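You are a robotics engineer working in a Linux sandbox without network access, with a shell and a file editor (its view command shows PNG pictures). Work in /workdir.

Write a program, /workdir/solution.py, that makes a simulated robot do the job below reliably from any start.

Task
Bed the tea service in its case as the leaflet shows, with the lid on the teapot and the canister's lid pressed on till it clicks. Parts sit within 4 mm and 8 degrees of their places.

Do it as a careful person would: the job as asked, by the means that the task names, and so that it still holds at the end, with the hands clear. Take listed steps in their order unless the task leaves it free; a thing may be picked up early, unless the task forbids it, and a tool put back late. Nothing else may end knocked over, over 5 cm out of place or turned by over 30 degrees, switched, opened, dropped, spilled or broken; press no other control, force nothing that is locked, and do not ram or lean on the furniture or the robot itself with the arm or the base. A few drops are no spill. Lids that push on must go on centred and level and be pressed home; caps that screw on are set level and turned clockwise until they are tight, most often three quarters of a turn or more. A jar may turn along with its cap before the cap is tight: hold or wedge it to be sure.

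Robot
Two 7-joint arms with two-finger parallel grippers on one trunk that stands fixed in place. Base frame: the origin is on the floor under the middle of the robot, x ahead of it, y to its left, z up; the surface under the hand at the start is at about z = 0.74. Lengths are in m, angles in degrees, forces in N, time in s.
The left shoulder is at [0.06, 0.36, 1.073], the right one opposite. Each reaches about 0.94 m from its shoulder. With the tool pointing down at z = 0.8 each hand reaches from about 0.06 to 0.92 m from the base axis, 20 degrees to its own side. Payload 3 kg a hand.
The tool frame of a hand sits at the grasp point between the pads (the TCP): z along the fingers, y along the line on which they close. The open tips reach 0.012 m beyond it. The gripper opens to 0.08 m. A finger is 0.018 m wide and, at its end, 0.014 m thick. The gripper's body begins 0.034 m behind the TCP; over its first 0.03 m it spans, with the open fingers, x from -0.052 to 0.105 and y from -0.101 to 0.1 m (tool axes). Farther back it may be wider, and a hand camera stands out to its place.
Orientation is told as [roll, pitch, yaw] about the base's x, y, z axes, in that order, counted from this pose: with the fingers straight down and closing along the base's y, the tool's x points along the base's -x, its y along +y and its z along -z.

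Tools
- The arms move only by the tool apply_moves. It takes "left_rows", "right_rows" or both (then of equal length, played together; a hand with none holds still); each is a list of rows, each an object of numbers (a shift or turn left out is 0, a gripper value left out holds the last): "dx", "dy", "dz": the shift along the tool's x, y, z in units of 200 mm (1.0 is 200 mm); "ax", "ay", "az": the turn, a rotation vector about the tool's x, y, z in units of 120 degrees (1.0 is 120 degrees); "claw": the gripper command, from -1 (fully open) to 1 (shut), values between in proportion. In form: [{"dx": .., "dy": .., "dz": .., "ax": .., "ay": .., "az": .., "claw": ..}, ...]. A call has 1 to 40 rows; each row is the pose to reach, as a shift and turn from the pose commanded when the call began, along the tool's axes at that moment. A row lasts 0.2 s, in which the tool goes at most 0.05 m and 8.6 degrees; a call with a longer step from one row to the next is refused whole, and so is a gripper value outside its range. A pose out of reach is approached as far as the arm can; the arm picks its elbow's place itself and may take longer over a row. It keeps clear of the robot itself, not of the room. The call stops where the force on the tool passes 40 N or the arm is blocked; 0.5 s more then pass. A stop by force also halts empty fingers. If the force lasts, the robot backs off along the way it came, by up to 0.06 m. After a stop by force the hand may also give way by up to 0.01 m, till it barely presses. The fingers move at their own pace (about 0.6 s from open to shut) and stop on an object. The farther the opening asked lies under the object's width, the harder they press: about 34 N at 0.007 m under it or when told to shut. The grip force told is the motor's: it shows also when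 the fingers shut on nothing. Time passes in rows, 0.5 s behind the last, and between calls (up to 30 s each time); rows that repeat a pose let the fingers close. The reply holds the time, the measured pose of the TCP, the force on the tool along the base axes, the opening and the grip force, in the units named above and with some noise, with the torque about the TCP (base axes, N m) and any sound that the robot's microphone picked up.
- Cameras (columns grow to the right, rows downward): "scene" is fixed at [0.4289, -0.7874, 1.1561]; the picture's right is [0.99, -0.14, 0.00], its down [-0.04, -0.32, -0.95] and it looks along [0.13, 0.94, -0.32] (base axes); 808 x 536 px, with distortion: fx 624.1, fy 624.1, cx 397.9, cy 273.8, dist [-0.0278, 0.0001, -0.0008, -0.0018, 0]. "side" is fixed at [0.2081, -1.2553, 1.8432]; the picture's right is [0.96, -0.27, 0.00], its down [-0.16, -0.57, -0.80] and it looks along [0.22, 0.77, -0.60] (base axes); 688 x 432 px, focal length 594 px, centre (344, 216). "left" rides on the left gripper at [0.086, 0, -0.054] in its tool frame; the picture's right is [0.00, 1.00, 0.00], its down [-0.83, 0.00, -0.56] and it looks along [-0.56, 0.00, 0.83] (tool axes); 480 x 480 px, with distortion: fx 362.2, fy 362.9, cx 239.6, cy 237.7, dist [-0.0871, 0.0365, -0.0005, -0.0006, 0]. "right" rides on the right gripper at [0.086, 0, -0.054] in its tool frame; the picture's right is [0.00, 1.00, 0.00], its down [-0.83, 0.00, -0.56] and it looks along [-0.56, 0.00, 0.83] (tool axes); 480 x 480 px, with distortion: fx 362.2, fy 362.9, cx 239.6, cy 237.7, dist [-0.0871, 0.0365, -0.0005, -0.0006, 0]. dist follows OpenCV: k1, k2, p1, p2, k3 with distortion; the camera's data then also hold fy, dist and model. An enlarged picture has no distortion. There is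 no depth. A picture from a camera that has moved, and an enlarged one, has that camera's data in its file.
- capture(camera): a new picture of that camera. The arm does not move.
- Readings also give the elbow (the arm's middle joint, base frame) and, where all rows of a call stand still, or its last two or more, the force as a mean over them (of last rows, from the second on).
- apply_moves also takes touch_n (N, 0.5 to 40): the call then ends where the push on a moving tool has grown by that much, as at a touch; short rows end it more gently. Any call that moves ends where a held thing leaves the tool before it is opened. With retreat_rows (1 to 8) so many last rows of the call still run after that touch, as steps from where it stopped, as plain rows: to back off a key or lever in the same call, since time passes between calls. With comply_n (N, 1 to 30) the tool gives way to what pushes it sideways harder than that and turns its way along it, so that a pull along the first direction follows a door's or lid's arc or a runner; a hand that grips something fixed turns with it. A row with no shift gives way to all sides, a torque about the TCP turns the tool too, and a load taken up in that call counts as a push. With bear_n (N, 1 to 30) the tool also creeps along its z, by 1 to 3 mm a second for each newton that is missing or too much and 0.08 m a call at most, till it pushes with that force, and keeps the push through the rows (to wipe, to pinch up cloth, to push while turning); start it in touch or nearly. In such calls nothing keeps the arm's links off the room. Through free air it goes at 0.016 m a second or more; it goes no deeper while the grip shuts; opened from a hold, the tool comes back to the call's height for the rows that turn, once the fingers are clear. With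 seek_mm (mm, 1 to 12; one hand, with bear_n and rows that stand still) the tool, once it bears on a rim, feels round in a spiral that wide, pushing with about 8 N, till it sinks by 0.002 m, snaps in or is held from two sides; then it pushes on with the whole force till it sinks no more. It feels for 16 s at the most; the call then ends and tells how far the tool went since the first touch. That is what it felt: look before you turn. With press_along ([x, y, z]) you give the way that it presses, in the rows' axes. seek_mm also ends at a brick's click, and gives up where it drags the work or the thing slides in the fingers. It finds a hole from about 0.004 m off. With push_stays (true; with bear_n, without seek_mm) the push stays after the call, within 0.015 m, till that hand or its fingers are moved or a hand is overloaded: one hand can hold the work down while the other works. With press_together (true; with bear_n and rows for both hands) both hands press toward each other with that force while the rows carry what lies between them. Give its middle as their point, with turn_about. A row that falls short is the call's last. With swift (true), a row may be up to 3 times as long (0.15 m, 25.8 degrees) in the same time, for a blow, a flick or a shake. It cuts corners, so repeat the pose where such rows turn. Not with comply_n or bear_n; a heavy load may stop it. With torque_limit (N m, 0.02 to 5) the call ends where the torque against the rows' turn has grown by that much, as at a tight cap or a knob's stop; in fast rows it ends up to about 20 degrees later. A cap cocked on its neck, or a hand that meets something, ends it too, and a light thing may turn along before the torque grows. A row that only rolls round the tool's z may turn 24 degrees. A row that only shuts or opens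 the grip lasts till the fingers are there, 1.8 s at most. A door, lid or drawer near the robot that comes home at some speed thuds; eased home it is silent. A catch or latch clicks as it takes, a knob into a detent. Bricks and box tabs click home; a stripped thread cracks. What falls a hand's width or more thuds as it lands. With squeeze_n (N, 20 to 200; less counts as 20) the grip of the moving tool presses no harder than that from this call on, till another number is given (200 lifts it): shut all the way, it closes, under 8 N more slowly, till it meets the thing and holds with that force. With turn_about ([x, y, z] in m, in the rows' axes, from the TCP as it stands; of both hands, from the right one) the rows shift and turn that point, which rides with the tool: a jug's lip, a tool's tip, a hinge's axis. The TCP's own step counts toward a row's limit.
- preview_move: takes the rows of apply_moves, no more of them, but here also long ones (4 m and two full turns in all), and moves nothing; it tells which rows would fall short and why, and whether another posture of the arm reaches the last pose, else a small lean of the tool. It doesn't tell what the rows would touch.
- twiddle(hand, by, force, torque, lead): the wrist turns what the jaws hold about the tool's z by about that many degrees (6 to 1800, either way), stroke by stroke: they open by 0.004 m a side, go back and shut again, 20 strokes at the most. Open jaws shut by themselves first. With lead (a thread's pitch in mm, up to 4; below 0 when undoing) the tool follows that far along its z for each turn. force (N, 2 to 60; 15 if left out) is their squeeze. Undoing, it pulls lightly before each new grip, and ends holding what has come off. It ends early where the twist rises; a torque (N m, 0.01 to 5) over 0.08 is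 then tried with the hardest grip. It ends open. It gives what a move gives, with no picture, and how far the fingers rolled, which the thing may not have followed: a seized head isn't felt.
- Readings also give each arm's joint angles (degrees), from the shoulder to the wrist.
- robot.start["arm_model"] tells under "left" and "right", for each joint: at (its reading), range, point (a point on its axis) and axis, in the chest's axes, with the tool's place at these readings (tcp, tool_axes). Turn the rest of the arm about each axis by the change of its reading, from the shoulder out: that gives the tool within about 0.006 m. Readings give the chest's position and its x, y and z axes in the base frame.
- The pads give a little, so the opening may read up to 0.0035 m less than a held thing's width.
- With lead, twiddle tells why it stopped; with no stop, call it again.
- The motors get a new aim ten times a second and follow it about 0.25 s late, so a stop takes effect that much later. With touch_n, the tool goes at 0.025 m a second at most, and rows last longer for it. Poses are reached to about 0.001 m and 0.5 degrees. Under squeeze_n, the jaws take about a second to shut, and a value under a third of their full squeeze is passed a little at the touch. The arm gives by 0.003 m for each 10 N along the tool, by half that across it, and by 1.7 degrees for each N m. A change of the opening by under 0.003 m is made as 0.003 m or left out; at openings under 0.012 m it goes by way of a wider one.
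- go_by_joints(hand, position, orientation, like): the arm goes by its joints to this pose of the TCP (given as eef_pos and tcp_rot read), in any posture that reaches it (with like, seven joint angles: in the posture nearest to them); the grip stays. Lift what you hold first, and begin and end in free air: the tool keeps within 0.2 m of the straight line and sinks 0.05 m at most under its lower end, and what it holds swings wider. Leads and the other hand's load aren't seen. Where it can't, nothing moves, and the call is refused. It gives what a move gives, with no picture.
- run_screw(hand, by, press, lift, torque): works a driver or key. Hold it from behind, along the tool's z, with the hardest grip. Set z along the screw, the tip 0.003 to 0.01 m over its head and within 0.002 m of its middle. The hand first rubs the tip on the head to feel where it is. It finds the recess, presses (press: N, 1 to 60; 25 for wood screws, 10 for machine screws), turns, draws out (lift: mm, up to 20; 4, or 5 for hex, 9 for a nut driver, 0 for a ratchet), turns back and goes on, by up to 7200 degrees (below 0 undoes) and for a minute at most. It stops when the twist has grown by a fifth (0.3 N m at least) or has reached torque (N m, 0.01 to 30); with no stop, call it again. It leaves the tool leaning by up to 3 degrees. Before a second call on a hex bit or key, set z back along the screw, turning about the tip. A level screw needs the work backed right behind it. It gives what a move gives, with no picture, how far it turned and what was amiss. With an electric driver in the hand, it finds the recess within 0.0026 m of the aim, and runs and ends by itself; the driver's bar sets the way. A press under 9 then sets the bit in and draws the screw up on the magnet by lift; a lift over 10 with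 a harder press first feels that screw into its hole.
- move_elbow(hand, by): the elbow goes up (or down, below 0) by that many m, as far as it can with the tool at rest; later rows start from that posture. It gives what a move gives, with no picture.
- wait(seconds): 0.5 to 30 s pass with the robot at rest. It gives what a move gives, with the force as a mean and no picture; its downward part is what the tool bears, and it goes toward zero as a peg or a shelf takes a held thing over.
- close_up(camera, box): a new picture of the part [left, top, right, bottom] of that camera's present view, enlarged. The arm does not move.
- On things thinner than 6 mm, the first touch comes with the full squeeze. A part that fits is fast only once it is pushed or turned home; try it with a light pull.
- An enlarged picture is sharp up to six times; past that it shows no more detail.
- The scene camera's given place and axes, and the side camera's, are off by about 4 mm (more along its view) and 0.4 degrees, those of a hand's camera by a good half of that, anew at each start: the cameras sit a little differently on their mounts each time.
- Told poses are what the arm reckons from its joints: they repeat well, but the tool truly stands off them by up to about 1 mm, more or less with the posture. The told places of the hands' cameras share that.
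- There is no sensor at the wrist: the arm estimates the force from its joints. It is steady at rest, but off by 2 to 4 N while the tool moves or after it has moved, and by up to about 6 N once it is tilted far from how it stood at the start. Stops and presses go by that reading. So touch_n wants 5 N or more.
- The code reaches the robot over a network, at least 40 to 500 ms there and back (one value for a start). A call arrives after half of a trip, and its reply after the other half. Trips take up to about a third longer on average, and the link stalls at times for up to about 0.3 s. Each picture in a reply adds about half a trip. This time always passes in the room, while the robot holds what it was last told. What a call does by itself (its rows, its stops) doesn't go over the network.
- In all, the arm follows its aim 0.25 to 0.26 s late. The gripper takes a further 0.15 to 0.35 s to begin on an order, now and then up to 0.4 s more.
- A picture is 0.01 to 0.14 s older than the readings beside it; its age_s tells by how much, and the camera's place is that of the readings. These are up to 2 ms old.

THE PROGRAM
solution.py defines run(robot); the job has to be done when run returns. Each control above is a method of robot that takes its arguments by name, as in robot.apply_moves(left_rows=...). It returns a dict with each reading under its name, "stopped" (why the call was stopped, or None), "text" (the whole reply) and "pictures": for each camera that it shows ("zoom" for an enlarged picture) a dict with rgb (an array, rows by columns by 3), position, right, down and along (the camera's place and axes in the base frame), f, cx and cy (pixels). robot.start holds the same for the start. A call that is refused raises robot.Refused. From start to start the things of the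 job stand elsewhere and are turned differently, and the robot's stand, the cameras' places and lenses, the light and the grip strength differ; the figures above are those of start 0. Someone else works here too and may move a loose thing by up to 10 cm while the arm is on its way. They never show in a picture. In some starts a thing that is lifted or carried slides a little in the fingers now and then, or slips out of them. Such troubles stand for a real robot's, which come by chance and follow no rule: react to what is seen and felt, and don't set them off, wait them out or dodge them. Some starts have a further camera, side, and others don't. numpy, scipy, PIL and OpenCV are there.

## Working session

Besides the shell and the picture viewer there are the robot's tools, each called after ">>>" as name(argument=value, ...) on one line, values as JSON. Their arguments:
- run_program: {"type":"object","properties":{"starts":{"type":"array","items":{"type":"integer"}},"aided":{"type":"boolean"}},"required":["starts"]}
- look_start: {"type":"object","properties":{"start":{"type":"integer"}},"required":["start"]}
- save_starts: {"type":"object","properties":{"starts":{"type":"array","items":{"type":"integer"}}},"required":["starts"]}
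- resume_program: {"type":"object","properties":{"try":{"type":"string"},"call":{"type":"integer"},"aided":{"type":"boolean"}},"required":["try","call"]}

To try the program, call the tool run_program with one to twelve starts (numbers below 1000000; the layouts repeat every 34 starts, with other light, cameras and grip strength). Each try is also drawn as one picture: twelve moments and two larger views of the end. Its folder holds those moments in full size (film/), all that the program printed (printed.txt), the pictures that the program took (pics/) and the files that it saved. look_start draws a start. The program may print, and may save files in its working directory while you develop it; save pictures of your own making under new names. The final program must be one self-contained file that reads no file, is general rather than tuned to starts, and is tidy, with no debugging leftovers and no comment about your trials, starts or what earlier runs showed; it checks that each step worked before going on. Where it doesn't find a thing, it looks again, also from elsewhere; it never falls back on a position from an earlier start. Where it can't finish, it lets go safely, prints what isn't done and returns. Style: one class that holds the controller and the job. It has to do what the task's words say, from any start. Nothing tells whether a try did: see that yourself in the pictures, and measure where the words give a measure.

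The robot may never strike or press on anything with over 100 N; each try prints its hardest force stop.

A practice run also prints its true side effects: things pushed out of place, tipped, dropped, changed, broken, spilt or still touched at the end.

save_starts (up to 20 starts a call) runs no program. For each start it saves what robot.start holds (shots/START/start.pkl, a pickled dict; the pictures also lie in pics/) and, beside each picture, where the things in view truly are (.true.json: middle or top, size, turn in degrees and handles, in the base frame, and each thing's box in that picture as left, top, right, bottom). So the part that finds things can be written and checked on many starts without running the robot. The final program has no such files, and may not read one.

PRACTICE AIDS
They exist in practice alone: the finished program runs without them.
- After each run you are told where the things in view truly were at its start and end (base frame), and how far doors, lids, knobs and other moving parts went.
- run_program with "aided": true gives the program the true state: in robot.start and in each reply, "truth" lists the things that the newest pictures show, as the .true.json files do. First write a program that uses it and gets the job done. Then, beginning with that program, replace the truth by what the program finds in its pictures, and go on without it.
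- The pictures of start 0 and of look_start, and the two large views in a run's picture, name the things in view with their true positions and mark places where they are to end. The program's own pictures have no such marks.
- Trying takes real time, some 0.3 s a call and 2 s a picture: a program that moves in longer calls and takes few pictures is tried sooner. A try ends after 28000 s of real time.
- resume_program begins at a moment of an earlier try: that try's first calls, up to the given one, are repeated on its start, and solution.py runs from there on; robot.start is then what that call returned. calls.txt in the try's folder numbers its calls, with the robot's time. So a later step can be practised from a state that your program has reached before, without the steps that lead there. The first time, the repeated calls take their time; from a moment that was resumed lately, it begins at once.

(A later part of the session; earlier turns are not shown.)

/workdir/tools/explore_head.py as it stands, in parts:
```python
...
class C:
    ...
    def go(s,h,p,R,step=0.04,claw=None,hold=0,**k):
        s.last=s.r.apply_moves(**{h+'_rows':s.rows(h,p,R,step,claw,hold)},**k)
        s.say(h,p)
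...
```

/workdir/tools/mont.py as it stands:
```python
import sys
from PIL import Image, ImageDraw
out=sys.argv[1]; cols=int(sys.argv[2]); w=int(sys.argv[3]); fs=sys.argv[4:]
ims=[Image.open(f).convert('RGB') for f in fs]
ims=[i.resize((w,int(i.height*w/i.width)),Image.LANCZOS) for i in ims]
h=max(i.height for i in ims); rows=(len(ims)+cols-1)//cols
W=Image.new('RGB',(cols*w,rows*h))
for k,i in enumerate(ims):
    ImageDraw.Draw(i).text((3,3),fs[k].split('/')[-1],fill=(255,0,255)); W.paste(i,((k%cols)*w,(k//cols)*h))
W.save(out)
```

>>> resume_program(try="007_start0", call=100, aided=true)

```text
start 0: the program ran to its end; ended at 183 s after 12 calls; force stops 0; side effects: none; picture: runs/008_start0/film.png
truly, at the start (base frame, m): tea service case middle [0.458, 0.08, 0.756], turned 73.0 degrees; clay teapot middle [0.419, 0.336, 0.762], turned -88.0 degrees; clay teapot lid middle [0.471, -0.158, 0.751], turned -59.0 degrees; celadon pitcher middle [0.735, -0.142, 0.768], turned 77.0 degrees; tasting cup middle [0.828, 0.361, 0.758], turned 142.0 degrees; tasting cup middle [0.628, 0.18, 0.758], turned 79.0 degrees; tasting cup middle [0.685, -0.223, 0.758], turned -157.0 degrees; tasting cup middle [0.657, 0.352, 0.758], turned -123.0 degrees; sealed tea canister middle [0.704, 0.156, 0.766], turned 38.0 degrees; bamboo scoop middle [0.576, -0.148, 0.748], turned -31.0 degrees; tea canister lid middle [0.636, 0.436, 0.746], turned -113.0 degrees
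truly, at the end (base frame, m): tea service case middle [0.459, 0.079, 0.756], turned 73.0 degrees; clay teapot middle [0.4, 0.021, 0.774], turned 70.0 degrees; clay teapot lid middle [0.391, -0.133, 0.751], turned -59.0 degrees; celadon pitcher middle [0.428, 0.114, 0.78], turned 60.0 degrees; tasting cup middle [0.828, 0.361, 0.758], turned 142.0 degrees; tasting cup middle [0.628, 0.18, 0.758], turned 79.0 degrees; tasting cup middle [0.685, -0.223, 0.758], turned -157.0 degrees; tasting cup middle [0.657, 0.352, 0.758], turned -123.0 degrees; sealed tea canister middle [0.45, 0.186, 0.778], turned 21.0 degrees; bamboo scoop middle [0.576, -0.148, 0.748], turned -31.0 degrees; tea canister lid middle [0.45, 0.186, 0.803], turned -130.0 degrees
869, 0.8405] [-0.1, 0.0, -17.1] F [0.0, 0.7, -0.1] w 0.0578 0.1  
161.5 l [0.4494 0.1861 0.8411] [0.4496, 0.1852, 0.8416] [0.0, 0.0, -17.2] F [-0.2, 0.6, -0.7] w 0.0 26.5  
[('sealed tea canister', [0.449, 0.187, 0.778], 0, [0.752, 0.804]), ('tea canister lid', [0.449, 0.187, 0.803], 0, [0.796, 0.809])]
164.8 l [0.4494 0.1861 0.8151] [0.4494, 0.1856, 0.8212] [0.0, 0.0, -17.2] F [-1.6, 0.6, 2.0] w 0.0 26.3 stopped in row 9 (left hand): the force on the tool changed by as much as was asked; the commanded pose now lies on the row's line, as far along as the tool got 
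[('sealed tea canister', [0.449, 0.186, 0.778], 0, [0.752, 0.804]), ('tea canister lid', [0.45, 0.186, 0.803], 0, [0.796, 0.809])]
168.0 l  [0.4497, 0.1854, 0.821] [0.1, -0.2, -17.2] F [-1.1, 1.7, 10.4] w 0.0 26.6  
[('sealed tea canister', [0.45, 0.186, 0.778], 0, [0.752, 0.804]), ('tea canister lid', [0.45, 0.186, 0.802], 0, [0.796, 0.809])]
171.2 l  [0.4506, 0.185, 0.8209] [0.1, -0.2, -17.2] F [-2.8, 2.6, 16.2] w 0.0 26.9  
[('sealed tea canister', [0.45, 0.186, 0.778], 0, [0.752, 0.804]), ('tea canister lid', [0.45, 0.186, 0.802], 0, [0.796, 0.809])]
174.5 l  [0.451, 0.1852, 0.8208] [0.1, -0.2, -17.3] F [-4.1, 1.3, 19.6] w 0.0 26.9  
[('sealed tea canister', [0.451, 0.186, 0.778], 0, [0.752, 0.804]), ('tea canister lid', [0.451, 0.186, 0.802], 0, [0.796, 0.809])]
177.7 l  [0.451, 0.1853, 0.8208] [0.1, -0.4, -17.3] F [-3.4, 1.5, 24.7] w 0.0 26.8  
[('sealed tea canister', [0.451, 0.186, 0.778], 0, [0.752, 0.804]), ('tea canister lid', [0.451, 0.186, 0.802], 0, [0.796, 0.809])]
180.9 l  [0.4511, 0.1853, 0.8206] [0.1, -0.4, -17.2] F [-5.0, 1.9, 30.5] w 0.0 26.2  
[('sealed tea canister', [0.451, 0.186, 0.778], 0, [0.752, 0.804]), ('tea canister lid', [0.451, 0.186, 0.802], 0, [0.796, 0.809])]
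dict_keys(['stopped', 'text', 't', 'left_eef_pos', 'left_tcp_rot', 'left_wrist_force', 'left_mean force', 'left_moment', 'left_gripper_width', 'left_gripper_force', 'left_joint angles', 'left_elbow', 'right_eef_pos', 'right_tcp_rot', 'right_wrist_force', 'right_mean force', 'right_moment', 'right_gripper_width', 'right_gripper_force', 'right_joint angles', 'right_elbow', "left joints allow a turn about the tool's z of", 'chest position', 'chest axes', 'truth', 'pictures'])
182.1 l [0.4511 0.1853 0.8906] [0.4502, 0.1861, 0.8797] [-0.1, 0.5, -17.2] F [-0.5, -0.5, 1.0] w 0.0 26.6  
[('sealed tea canister', [0.45, 0.186, 0.778], 0, [0.752, 0.804]), ('tea canister lid', [0.45, 0.186, 0.803], 0, [0.796, 0.809])]
```

```bash
cd /workdir; grep -n -i -E "click|sound|hear|thud" runs/007_start0/printed.txt runs/008_start0/printed.txt | cut -c1-900; grep "^156.9" runs/007_start0/printed.txt; head -5 runs/008_start0/printed.txt; python3 -c "
import pickle
P=pickle.load(open('runs/007_start0/pics.pkl','rb'))
print(P['clid_in']['last']['text'])
print(P['clid_in']['reply'].keys())
"; python3 tools/mont.py view/m.png 3 480 runs/007_start0/clid_in.png runs/008_start0/a.png runs/008_start0/b.png
```

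```text
runs/007_start0/printed.txt:76:156.9 l [0.4494 0.1861 0.8045] [0.4496, 0.1858, 0.8111] [0.0, 0.0, -17.2] F [-1.2, -1.3, -0.1] w 0.0477 33.7 stopped in row 6 (left hand): the force on the tool changed by as much as was asked; the commanded pose now lies on the row's line, as far along as the tool got ['heard: snap', "stopped in row 6 (left hand): the force on the tool changed by as much as was asked; the commanded pose now lies on the row's line, as far along as the tool got"]
runs/008_start0/printed.txt:1:156.9 l  [0.4494, 0.1861, 0.8111] [0.0, 0.0, -17.2] F [-1.2, -1.3, -0.1] w 0.0477 34.6 stopped in row 6 (left hand): the force on the tool changed by as much as was asked; the commanded pose now lies on the row's line, as far along as the tool got ['heard: snap']
156.9 l [0.4494 0.1861 0.8045] [0.4496, 0.1858, 0.8111] [0.0, 0.0, -17.2] F [-1.2, -1.3, -0.1] w 0.0477 33.7 stopped in row 6 (left hand): the force on the tool changed by as much as was asked; the commanded pose now lies on the row's line, as far along as the tool got ['heard: snap', "stopped in row 6 (left hand): the force on the tool changed by as much as was asked; the commanded pose now lies on the row's line, as far along as the tool got"]
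156.9 l  [0.4494, 0.1861, 0.8111] [0.0, 0.0, -17.2] F [-1.2, -1.3, -0.1] w 0.0477 34.6 stopped in row 6 (left hand): the force on the tool changed by as much as was asked; the commanded pose now lies on the row's line, as far along as the tool got ['heard: snap']
158.3 l  [0.4495, 0.1862, 0.8112] [0.0, 0.0, -17.2] F [-1.0, -1.3, 0.5] w 0.0578 0.0  
[('sealed tea canister', [0.449, 0.187, 0.778], 0, [0.752, 0.804]), ('tea canister lid', [0.449, 0.187, 0.803], 0, [0.796, 0.809])]
159.3 l [0.4494 0.1861 0.8411] [0.4489, 0.1869, 0.8405] [-0.1, 0.0, -17.1] F [0.0, 0.7, -0.1] w 0.0578 0.1  
161.5 l [0.4494 0.1861 0.8411] [0.4496, 0.1852, 0.8416] [0.0, 0.0, -17.2] F [-0.2, 0.6, -0.7] w 0.0 26.5  
t: 156.9
left_eef_pos: [0.4496, 0.1858, 0.8111]
left_tcp_rot: [0.0, 0.0, -17.2]
left_wrist_force: [-1.2, -1.3, -0.1]
left_moment: [0.06, -0.05, -0.05]
left_gripper_width: 0.0477
left_gripper_force: 33.7
left_joint angles: [-9.3, 15.2, 28.7, 149.8, -23.6, 18.3, 23.9]
left_elbow: [0.2172, 0.345, 1.3589]
right_eef_pos: [0.3997, -0.5, 0.9992]
right_tcp_rot: [-0.1, 0.0, -0.2]
right_wrist_force: [1.3, -0.4, 0.5]
right_moment: [0.06, 0.05, 0.19]
right_gripper_width: 0.057
right_gripper_force: 0.2
right_joint angles: [4.8, -29.4, -28.0, 156.3, -17.3, 51.4, -8.9]
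right_elbow: [-0.0281, -0.4059, 1.384]
left joints allow a turn about the tool's z of: [260.0, -160.0]
chest position: [-0.0002, -0.0001, 1.073]
chest axes: [[1.0, 0.0, 0.0001], [0.0, 1.0, 0.0], [-0.0001, 0.0, 1.0]]
heard: snap
stopped in row 6 (left hand): the force on the tool changed by as much as was asked; the commanded pose now lies on the row's line, as far along as the tool got
dict_keys(['stopped', 'text', 'taken', 'truth'])
```

View /workdir/view/m.png

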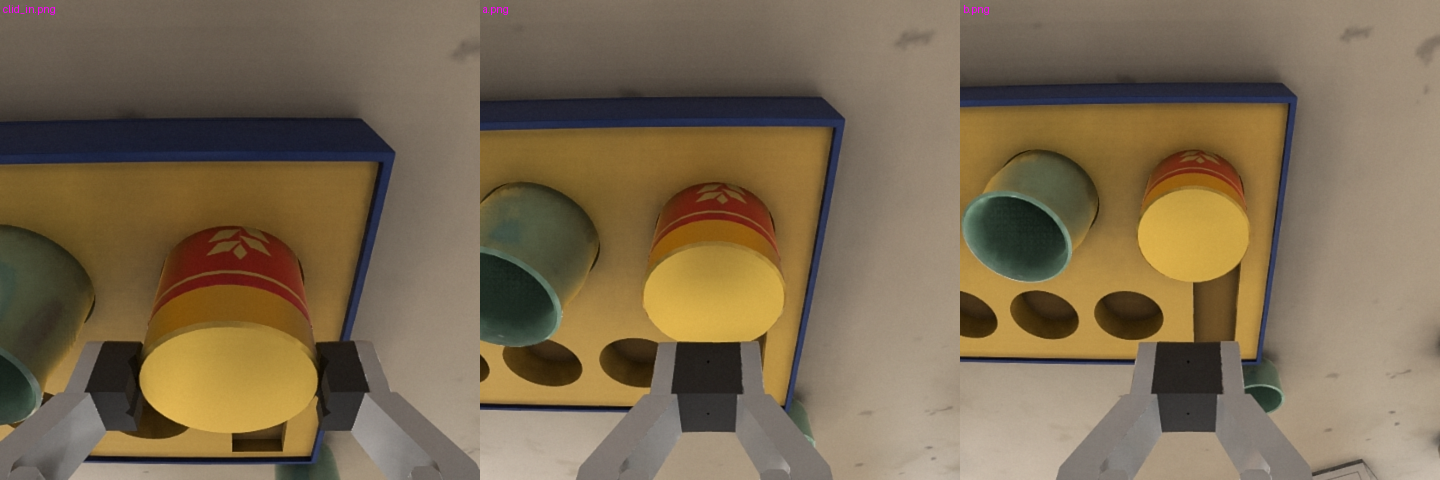

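```bash
cd /workdir; mkdir -p src; cat > src/10_models.py <<'EOF'
"""Beds a tea service in its case, in the order and arrangement that the leaflet shows.

The hand cameras find the case and the parts by colour and by fitting their known
shapes to the edges in the picture. Each part is measured again before it is gripped,
in the fingers just above its place, and after it has been let go.

Poses are 4 x 4 matrices in the base frame; lengths are in m and angles in degrees.
A part's own frame lies in the middle of its foot, with z up.
"""
import itertools
import math
from types import SimpleNamespace as Record

import cv2
import numpy as np
from scipy.optimize import least_squares
from scipy.spatial.transform import Rotation

MM = 0.001
TABLE = 0.74
UP = np.array([0.0, 0.0, 1.0])


# ---------------------------------------------------------------- poses

def pose(position=(0, 0, 0), axes=np.eye(3)):
    matrix = np.eye(4)
    matrix[:3, :3], matrix[:3, 3] = axes, position
    return matrix


def turn(vector):
    return Rotation.from_rotvec(np.array(vector, float), degrees=True).as_matrix()


def upright(x, y, z, yaw=0.0):
    return pose((x, y, z), turn(yaw * UP))


def shifted(matrix, shift):
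    return pose(matrix[:3, 3] + shift, matrix[:3, :3])


def place(matrix, points):
    """Points given in the frame of a pose, told in the base frame."""
    return np.asarray(points) @ matrix[:3, :3].T + matrix[:3, 3]


def inverse(matrix):
    return np.linalg.inv(matrix)


def yaw_of(matrix):
    return math.degrees(math.atan2(matrix[1, 0] - matrix[0, 1], matrix[0, 0] + matrix[1, 1]))


def tilt_of(matrix):
    return math.degrees(math.acos(np.clip(matrix[2, 2], -1, 1)))


def angle_between(a, b):
    return math.degrees(Rotation.from_matrix(a[:3, :3].T @ b[:3, :3]).magnitude())


def apart(a, b):
    """The level distance between two poses."""
    return float(np.linalg.norm(a[:2, 3] - b[:2, 3]))


def wrap(angle):
    return (angle + 180) % 360 - 180


def unit(vectors):
    return vectors / (np.linalg.norm(vectors, axis=-1, keepdims=True) + 1e-12)


# ---------------------------------------------------------------- shapes (given in mm)

# The change of colour on crossing an edge outward, where the table's colour is grey.
BRIGHTER = np.array([1.0, 1.0, 1.0]) / 3
DARKER = -BRIGHTER
OFF_RED = np.array([-1.0, 1.3, -0.3])
OFF_GREEN = np.array([1.0, -1.0, 0.0])
OFF_WHITE = np.array([0.5, 0.5, -1.0])
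OFF_YELLOW = -OFF_WHITE


def circle(radius, z, count=48, middle=(0, 0)):
    angles = np.linspace(0, 2 * np.pi, count, endpoint=False)
    return np.c_[middle[0] + radius * np.cos(angles), middle[1] + radius * np.sin(angles),
                 np.full(count, z)]


def lathe(profile):
    return np.vstack([circle(radius, z) for radius, z in profile]) * MM


def block(xs, ys, zs):
    return np.array(list(itertools.product(xs, ys, zs)), float) * MM


def edge(points, outward, along, contrast, facing=UP):
    """Points on an edge that shows to a camera on the side that it is facing."""
    columns = np.asarray(points) * MM, outward, along, contrast, facing
    return np.hstack([np.broadcast_to(c, (len(points), 3)) for c in columns])


def ring(radius, z, contrast, count=48, middle=(0, 0), on_wall=False):
    outward = circle(1, 0, count)
    return edge(circle(radius, z, count, middle), -UP if on_wall else outward,
                np.cross(UP, outward), contrast, outward if on_wall else UP)


def line(start, end, outward, contrast, count, facing=UP):
    start, end = np.array(start, float), np.array(end, float)
    points = start + np.linspace(0.1, 0.9, count)[:, None] * (end - start)
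    return edge(points, outward, unit(end - start), contrast, facing)


def tube(path):
    """A bent tube in the plane y = 0, from (x, z, radius) along its middle."""
    path = np.array(path, float)
    fine = np.linspace(0, len(path) - 1, 3 * len(path))
    x, z, radius = (np.interp(fine, np.arange(len(path)), c) * MM for c in path.T)
    return np.c_[x, 0 * x, z], radius


def shape(solid, edges, colour, outline, **facts):
    """solid: points round the body; outline: the contrast along its silhouette; grip: the
    TCP's height over the foot; width: across the grip; period: of its turn, 0 if round."""
    facts = {"tubes": [], "period": 0, **facts}
    return Record(solid=solid, edges=np.vstack(edges), colour=colour, outline=outline,
                  height=solid[:, 2].max(), **facts)


def cup(colour, outline):
    return shape(lathe([(12.5, 0), (17.2, 7), (19.8, 13), (20.8, 19), (21.3, 34.3), (20.6, 35)]),
                 [ring(19.25, 34.6, BRIGHTER)], colour, outline, grip=34 * MM, width=42.5 * MM)


def scoop():
    arc = np.radians(np.linspace(-103, 103, 15))
    solid = [(13 * math.sin(a), y, 13 - 13 * math.cos(a)) for a in arc for y in (-40, 40)]
    edges = []
    for side in (-1, 1):
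        edges += [line((side * 9.7, -40, 15.4), (side * 9.7, 40, 15.4), (side, 0, 0), BRIGHTER, 16),
                  line((side * 12.6, -40, 16), (side * 12.6, 40, 16), (0, 0, -1), DARKER, 12,
                       (side, 0, 0))]
    return shape(np.array(solid) * MM, edges, "yellow", OFF_YELLOW, grip=20.5 * MM,
                 width=26 * MM, period=180)


SHAPES = {
    "teapot": shape(
        lathe([(17, 0), (22.5, 4), (26.3, 10), (28.3, 16), (28.7, 21), (27.8, 27), (25.2, 33),
               (21.5, 38.5), (18.8, 42)]),
        [ring(17.4, 42, BRIGHTER)], "red", OFF_RED, grip=29 * MM, width=57.4 * MM, period=360,
        tubes=[tube([(28, 21, 4.4), (37, 24.5, 4), (42, 34, 3.4), (48.5, 40, 2.7)]),
               tube([(-26, 32.5, 3), (-41, 34, 3), (-46, 31, 3), (-48.5, 24.5, 3),
                     (-47, 19, 3), (-43, 15.5, 3), (-28, 10.5, 3)])]),
    "teapot lid": shape(
        lathe([(19.9, 4.5), (19.9, 7), (6, 12.3)]), [ring(5.6, 22.6, DARKER, 12)], "red", OFF_RED,
        grip=25.5 * MM, width=12.6 * MM),
    "pitcher": shape(
        lathe([(17, 0), (21.5, 4), (23.8, 12), (24.9, 30), (23.6, 55.3), (23, 56)]),
        [ring(21.6, 55.6, BRIGHTER)], "green", OFF_GREEN, grip=42 * MM, width=48.5 * MM),
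    "canister": shape(
        lathe([(23, 0), (24, 1), (24, 41), (23, 43)]), [ring(19.3, 52, DARKER)], "red", OFF_RED,
        grip=42 * MM, width=48 * MM),
    "canister lid": shape(
        lathe([(24.3, 0), (24.3, 11.8), (23.1, 13)]), [ring(23.1, 13, DARKER)], "yellow",
        OFF_YELLOW, grip=14.5 * MM, width=48.6 * MM),
    "white cup": cup("white", OFF_WHITE),
    "green cup": cup("green", OFF_GREEN),
    "scoop": scoop(),
}

# The case: x along its long side, the teapot's spout toward +x.
FOAM, WALL = 30, 33
POCKETS = [(-73, 40, 30), (24, 40, 26), (99, 40, 25),
           (-109, -45, 22.2), (-54, -45, 22.2), (1, -45, 22.2), (56, -45, 22.2)]


def case():
    edges = [ring(r, FOAM, BRIGHTER, 32, (x, y)) for x, y, r in POCKETS]
    edges[0] = edges[0][np.abs(edges[0][:, 4]) > 0.3]
    for side in (-1, 1):
        x, y = (side, 0, 0), (0, side, 0)
        edges += [
            line((-127, 40 + side * 4.9, FOAM), (-103, 40 + side * 4.9, FOAM), y, BRIGHTER, 6),
            line((111 + side * 14, -81, FOAM), (111 + side * 14, 1, FOAM), x, BRIGHTER, 16),
            line((97, side * 41 - 40, FOAM), (125, side * 41 - 40, FOAM), y, BRIGHTER, 6)]
    return shape(block((-145, 145), (-90, 90), (0, WALL)), edges, "yellow", None,
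                 grip=FOAM * MM, period=360)


CASE = case()

# The leaflet's steps: the part, its seat in the case (x, y, z of the foot), what it goes on.
STEPS = [
    ("teapot", (-73, 40, 12), None),
    ("teapot lid", (-73, 40, 49.5), "teapot"),
    ("pitcher", (24, 40, 12), None),
    ("canister", (99, 40, 12), None),
    ("canister lid", (99, 40, 56), "canister"),
    ("white cup", (-109, -45, 12), None),
    ("green cup", (-54, -45, 12), None),
    ("green cup", (1, -45, 12), None),
    ("white cup", (56, -45, 12), None),
    ("scoop", (111, -40, 23), None),
]

EOF
cat > src/20_vision.py <<'EOF'

# ---------------------------------------------------------------- pictures

def table_colour(pictures):
    """The table's colour for one camera: the commonest tint of its wide pictures."""
    pixels = np.vstack([cv2.blur(p["rgb"], (5, 5))[:320:4, ::4].reshape(-1, 3)
                        for p in pictures]) + 4.0
    tints = np.log(pixels[:, [0, 2]] / pixels[:, [1]])
    near = np.abs(tints - (0.07, -0.14)).max(axis=1) < 0.25
    for limit in (0.06, 0.03):
        near = np.abs(tints - np.median(tints[near], axis=0)).max(axis=1) < limit
    red, blue = np.exp(np.median(tints[near], axis=0))
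    return np.array([red, 1.0, blue], np.float32)


def make_view(picture, white, mount=np.eye(4)):
    """A picture balanced on the table's colour; mount corrects the camera's told pose."""
    u, _, v = np.linalg.svd(np.c_[picture["right"], picture["down"], picture["along"]])
    told = pose(picture["position"], u @ v)
    rgb = cv2.GaussianBlur((picture["rgb"].astype(np.float32) + 4) / white, (0, 0), 0.7)
    return Record(rgb=rgb, told=told, camera=told @ mount,
                  focal=np.array([picture["f"], picture.get("fy", picture["f"])]),
                  middle=np.array([picture["cx"], picture["cy"]]),
                  dist=np.array(picture.get("dist", np.zeros(5)), float),
                  hidden=np.zeros(rgb.shape[:2], np.uint8))


def project(view, points, camera=None):
    local = place(inverse(view.camera if camera is None else camera), points)
    x, y = (np.clip(local[..., i] / np.maximum(local[..., 2], MM), -2, 2) for i in (0, 1))
    k1, k2, p1, p2, k3 = view.dist
    r = x * x + y * y
    gain = 1 + r * (k1 + r * (k2 + r * k3))
    bent = (x * gain + 2 * p1 * x * y + p2 * (r + 2 * x * x),
            y * gain + 2 * p2 * x * y + p1 * (r + 2 * y * y))
    return np.stack(bent, axis=-1) * view.focal + view.middle


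def point_at(view, pixel, z):
    """Where the ray through a pixel meets the height z."""
    plain = ((np.array(pixel, float) - view.middle) / view.focal).reshape(1, 1, 2)
    ray = view.camera[:3, :3] @ np.r_[cv2.undistortPoints(plain, np.eye(3), view.dist)[0, 0], 1]
    return view.camera[:3, 3] + ray * (z - view.camera[2, 3]) / min(ray[2], -0.05)


def scale_at(view, point):
    """Pixels to a metre at this point."""
    return view.focal[0] / max(place(inverse(view.camera), point)[2], 0.03)


def sample(image, pixels):
    pixels = pixels.astype(np.float32)
    return cv2.remap(image, pixels[..., 0], pixels[..., 1], cv2.INTER_LINEAR,
                     borderMode=cv2.BORDER_REPLICATE)


def shows(view, pixels):
    """Which of these pixels are in the picture and not hidden."""
    size = np.array(view.hidden.shape[::-1])
    index = np.clip(np.round(pixels), 0, size - 1).astype(int)
    inside = ((pixels >= 3) & (pixels <= size - 4)).all(axis=-1)
    return inside & (view.hidden[index[..., 1], index[..., 0]] == 0)


def silhouette(view, solids, margin=0):
    mask = np.zeros_like(view.hidden)
    for points in solids:
        hull = cv2.convexHull(np.round(project(view, points)).astype(np.int32))
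        cv2.fillConvexPoly(mask, hull, 1)
    return cv2.dilate(mask, np.ones((2 * margin + 1,) * 2, np.uint8))


def without(view, solids):
    """The same view with these bodies masked out."""
    return Record(**{**vars(view), "hidden": view.hidden | silhouette(view, solids, 3)})


def solids_of(kind, at):
    """The convex bodies that make up a part."""
    bodies = [kind.solid] + [(middle[:, None] + block(*[(-4, 4)] * 3)).reshape(-1, 3)
                             for middle, _ in kind.tubes]
    return [place(at, body) for body in bodies]


def colours(view):
    """Masks of the colours that the things are told apart by."""
    if not hasattr(view, "colours"):
        log = np.log(cv2.GaussianBlur(view.rgb, (0, 0), 1.0))
        red, blue = log[..., 0] - log[..., 1], log[..., 2] - log[..., 1]
        reddish = red + 0.3 * blue > 0.16
        level = cv2.dilate(log[..., 1], np.ones((3, 3), np.uint8))
        yellow = (blue < -0.2) & ~reddish
        bright = np.percentile(level[yellow], 70) - 0.45 if yellow.any() else 0
        view.colours = {"red": reddish, "green": (red < -0.11) & (blue < 0.1), "yellow": yellow,
                        "white": (blue > 0.04) & (blue < 0.25) & (red > -0.14) & (red < 0.02),
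                        "foam": yellow & (blue < -0.45) & (log[..., 1] > bright)}
    return view.colours


# ---------------------------------------------------------------- fitting shapes to edges

def outline_edges(view, kind, at):
    """Edge points along the silhouette of a part, in the part's frame."""
    pixels = project(view, place(at, kind.solid)).astype(np.float32)
    corners = cv2.convexHull(pixels, returnPoints=False)[:, 0]
    corners = np.r_[corners, corners[0]]
    run = np.r_[0, np.cumsum(np.linalg.norm(np.diff(pixels[corners], axis=0), axis=1))]
    spots = (np.arange(48) + 0.5) / 48 * run[-1]
    points, ahead, behind = (
        np.c_[tuple(np.interp(spots + step, run, c) for c in kind.solid[corners].T)]
        for step in (0, run[-1] / 200, -run[-1] / 200))
    eye = place(inverse(at), view.camera[:3, 3])
    along = unit(ahead - behind)
    outward = unit(np.cross(along, eye - points))
    outward *= np.sign(np.sum(outward * (points - kind.solid.mean(axis=0)), axis=1))[:, None]
    found = [edge(points / MM, outward, along, kind.outline, eye - points)]
    for (middle, radius), side in itertools.product(kind.tubes, (-1, 1)):
        along = unit(np.gradient(middle, axis=0))
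        outward = side * unit(np.cross(along, eye - middle))
        points = middle + outward * radius[:, None]
        free = [cv2.pointPolygonTest(pixels[corners], tuple(map(float, p)), True) < -1.5
                for p in project(view, place(at, points))]
        found.append(edge(points / MM, outward, along, kind.outline, eye - points)[free])
    return np.vstack(found)


def edges_in_view(view, kind, at):
    """The edge points that should show: their pixels, normals and contrasts."""
    edges = kind.edges
    if kind.outline is not None:
        edges = np.vstack([edges, outline_edges(view, kind, at)])
    points, outward, along, contrast, facing = np.split(edges, 5, axis=1)
    sight = unit(place(inverse(at), view.camera[:3, 3]) - points)
    pixels, beside, ahead = project(view, place(at, [points, points + outward * 0.1 * MM,
                                                     points + along * 0.1 * MM]))
    normal = unit((ahead - pixels)[:, ::-1] * (1, -1))
    normal *= np.sign(np.sum(normal * (beside - pixels), axis=1))[:, None]
    faced = np.sum(sight * unit(facing), axis=1) > 0.15
    keep = faced & shows(view, pixels)
    return Record(points=points[keep], pixels=pixels[keep], normal=normal[keep],
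                  contrast=contrast[keep], share=keep.sum() / max(faced.sum(), 1))


def seek_edges(view, edges, span):
    """How far along its normal each edge point really lies, and how strong it is there."""
    steps = np.arange(-round(span) - 2, round(span) + 2.1, 0.5)
    tangent = edges.normal[:, None, ::-1] * (1, -1)
    pixels = edges.pixels[:, None] + steps[:, None] * edges.normal[:, None]
    rgb = sum(sample(view.rgb, pixels + side * tangent) for side in (-1, 0, 1))
    signal = np.einsum("psc,pc->ps", rgb, edges.contrast) / rgb.mean(axis=(1, 2))[:, None]
    slope, steps = signal[:, 4:] - signal[:, :-4], steps[2:-2]
    peak = (slope[:, 1:-1] >= slope[:, 2:]) & (slope[:, 1:-1] >= slope[:, :-2])
    liking = peak * slope[:, 1:-1] / (1 + (steps[1:-1] / span) ** 2)
    best, rows = liking.argmax(axis=1) + 1, np.arange(len(slope))
    before, strength, after = (slope[rows, best + i] for i in (-1, 0, 1))
    between = 0.25 * (after - before) / np.maximum(2 * strength - before - after, 1e-6)
    return steps[best] + np.clip(between, -0.5, 0.5), strength * (liking.max(axis=1) > 0)


def nudged(at, change, axes, pivot):
    """A pose shifted (mm) and turned (degrees) along the given axes about a point."""
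    about = pose(pivot + axes @ change[:3] * MM, turn(axes @ change[3:]))
    return about @ shifted(at, -pivot)


def fit(view, kind, guess, spread, span=4 * MM, axes=np.eye(3)):
    """Fits a shape to the picture. spread tells how far the guess may be off in each of
    its six freedoms; quality is the share of the shape's edges that are then met."""
    pivot = place(guess, kind.grip * UP)
    scale = scale_at(view, pivot)
    change, at = np.zeros(6), guess
    fine = max(0.5 * MM * scale, 1.0)
    for reach in np.r_[np.geomspace(max(span * scale, 2 * fine), 2 * fine, 5), 2 * fine]:
        edges = edges_in_view(view, kind, at)
        if len(edges.points) < 12:
            return Record(pose=guess, quality=0.0, share=0.0)
        offset, strength = seek_edges(view, edges, reach)
        trust = np.clip(strength / 0.08, 0, 1) * (strength > 0.02)
        moved = project(view, [place(nudged(guess, change + 0.01 * step, axes, pivot), edges.points)
                               for step in np.eye(6)])
        slopes = np.sum((moved - edges.pixels) * edges.normal, axis=2).T / 0.01
        miss, noise = offset, max(reach / 3, 0.5 * fine)
        for loosely in (3, 1.5, 1, 1):
            weight = trust / (1 + (miss / (noise * loosely)) ** 2) ** 2 / (3 * noise) ** 2
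            stiff = 1 / np.square(spread)
            step = np.linalg.solve(slopes.T * weight @ slopes + np.diag(stiff),
                                   slopes.T @ (weight * offset) - stiff * change)
            miss = offset - slopes @ step
        change = change + step
        at = nudged(guess, change, axes, pivot)
    met = trust * (np.abs(miss) < fine)
    good = met > 0.5
    return Record(pose=at, quality=float(met.mean()), share=edges.share, points=edges.points[good],
                  normal=edges.normal[good],
                  pixels=(edges.pixels + offset[:, None] * edges.normal)[good])


def slide(view, kind, guess, reach):
    """Slides a shape over the picture, level and within reach, to where it fits best."""
    edges = edges_in_view(view, kind, guess)
    if len(edges.points) < 12:
        return -1.0, guess
    top = place(guess, kind.solid.mean(axis=0))
    scale = scale_at(view, top)
    step = max(1.2 * MM * scale, 1.0)
    line_up = np.arange(-round(reach * scale / step), round(reach * scale / step) + 1) * step
    shifts = np.array(list(itertools.product(line_up, line_up)))
    outer, inner = (sample(view.rgb, (edges.pixels + side * step * edges.normal)[:, None] + shifts)
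                    for side in (1.2, -1.2))
    change = np.einsum("psc,pc->ps", outer - inner, edges.contrast) / (outer + inner).mean(axis=2)
    scores = np.clip(change / 0.08, -1, 1).mean(axis=0)
    found = point_at(view, project(view, top) + shifts[scores.argmax()], top[2])
    return float(scores.max()), shifted(guess, found - top)

EOF
cat > tools/dev.py <<'EOF'
import glob,pickle,sys,numpy as np,cv2
sys.path.insert(0,'/workdir/tools')
exec(''.join(open(f).read() for f in sorted(glob.glob('/workdir/src/*.py'))))
def overlay(view,items,crop=None,k=3,size=None):
    im=np.clip(view.rgb*(150/np.median(view.rgb)),0,255).astype(np.uint8); im[view.hidden>0]//=2
    im=cv2.resize(im,None,fx=k,fy=k,interpolation=cv2.INTER_CUBIC); allp=[]
    for kind,at in items:
        e=edges_in_view(view,kind,at)
        if not len(e.points): continue
        sc=scale_at(view,place(at,kind.grip*UP)); fine=max(.5*MM*sc,1); o,s=seek_edges(view,e,2*fine); allp.append(e.pixels)
        for p,oo,ss in zip(e.pixels,o,s):
            c=(0,255,0) if abs(oo)<fine and ss>.04 else (255,255,0) if abs(oo)<fine and ss>.02 else (255,0,255)
            cv2.circle(im,tuple(int(round(v)) for v in (p+.5)*k-.5),max(1,k//2),c,-1)
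    if crop and allp:
        P=np.vstack(allp); c=(P.min(0)+P.max(0))/2; w=min(239,np.ptp(P,axis=0).max()*.5*crop); c=np.clip(c,w,480-w)
        a=((c-w)*k).astype(int); b=((c+w)*k).astype(int); im=im[a[1]:b[1],a[0]:b[0]]
    if size: im=cv2.resize(im,(size,size),interpolation=cv2.INTER_AREA)
    return np.ascontiguousarray(im)
def label(im,t):
    for i,l in enumerate(t.split('\n')): cv2.putText(im,l,(3,14+14*i),0,.45,(0,0,0),3); cv2.putText(im,l,(3,14+14*i),0,.45,(255,255,255),1)
    return im
def sheet(tiles,cols,name='/workdir/view/m.png'):
    tiles=list(tiles)
    while len(tiles)%cols: tiles.append(np.zeros_like(tiles[0]))
    cv2.imwrite(name,np.vstack([np.hstack(tiles[i:i+cols]) for i in range(0,len(tiles),cols)])[...,::-1])
def R0pose(last,h): return pose(last[h+'_eef_pos'],Rotation.from_euler('xyz',last[h+'_tcp_rot'],degrees=True).as_matrix()@np.diag([-1.,1,-1]))
def fingers_dev(T,w):
    out=[]
    for s in(-1,1):
        y=w/2/MM
        out+=[place(T,block((-9.5,9.5),(s*(y-.5),s*(y+15)),(-9,12.5))),place(T,np.vstack([block((-10,10),(s*(y+6),s*(y+15)),(-6,)),block((-11,11),(s*(y+11),s*(y+28)),(-30,-45))]))]
    return out
EOF
cat > tools/t_fit.py <<'EOF'
from dev import *
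P5=pickle.load(open('/workdir/runs/005_start0/pics.pkl','rb')); P7=pickle.load(open('/workdir/runs/007_start0/pics.pkl','rb'))
S=pickle.load(open('/workdir/shots/0/start.pkl','rb')); W={h:table_colour([S['pictures'][h]]) for h in('left','right')}
e=pickle.load(open('/workdir/view/err.pkl','rb'))['eye']; M={'left':pose(e[:3],turn(np.degrees(e[3:]))),'right':np.eye(4)}
T={'pot':('teapot','left',0.4195,0.3352,-88),'plid':('teapot lid','right',0.471,-0.158,0),'pitcher':('pitcher','right',0.735,-0.142,0),'gcup':('green cup','right',0.685,-0.223,0),'wcup':('white cup','left',0.657,0.3515,0),'can':('canister','left',0.704,0.1555,0),'scoop':('scoop','right',0.576,-0.148,-31),'clid':('canister lid','left',0.6365,0.4355,0)}
if __name__=='__main__':
  tiles=[]
  for n,(kn,h,x,y,yaw) in T.items():
    for P,tag in((P5,'top'),(P5,'side'),(P7,'hover'),(P7,'pre')):
        p=P[n+'_'+tag]; v=make_view(p,W[h],M[h]); k=SHAPES[kn]
        if P is P7: v=without(v,fingers_dev(R0pose(p['last'],h),p['last'][h+'_gripper_width']))
        s,g=slide(v,k,upright(x,y,TABLE,yaw),.012); f=fit(v,k,g,[9,9,3,2,2,9 if k.period else .01])
        t=f'{n} {tag} q={f.quality:.2f}\n{np.round((f.pose[:3,3]-[x,y,TABLE])/MM,1)} t{tilt_of(f.pose):.1f} y{yaw_of(f.pose):.1f}'
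        tiles.append(label(overlay(v,[(k,f.pose)],1.2,size=450),t))
  sheet(tiles[:16],4); sheet(tiles[16:],4,'/workdir/view/m2.png')
EOF
python3 tools/t_fit.py
```

```text
(no output)
```

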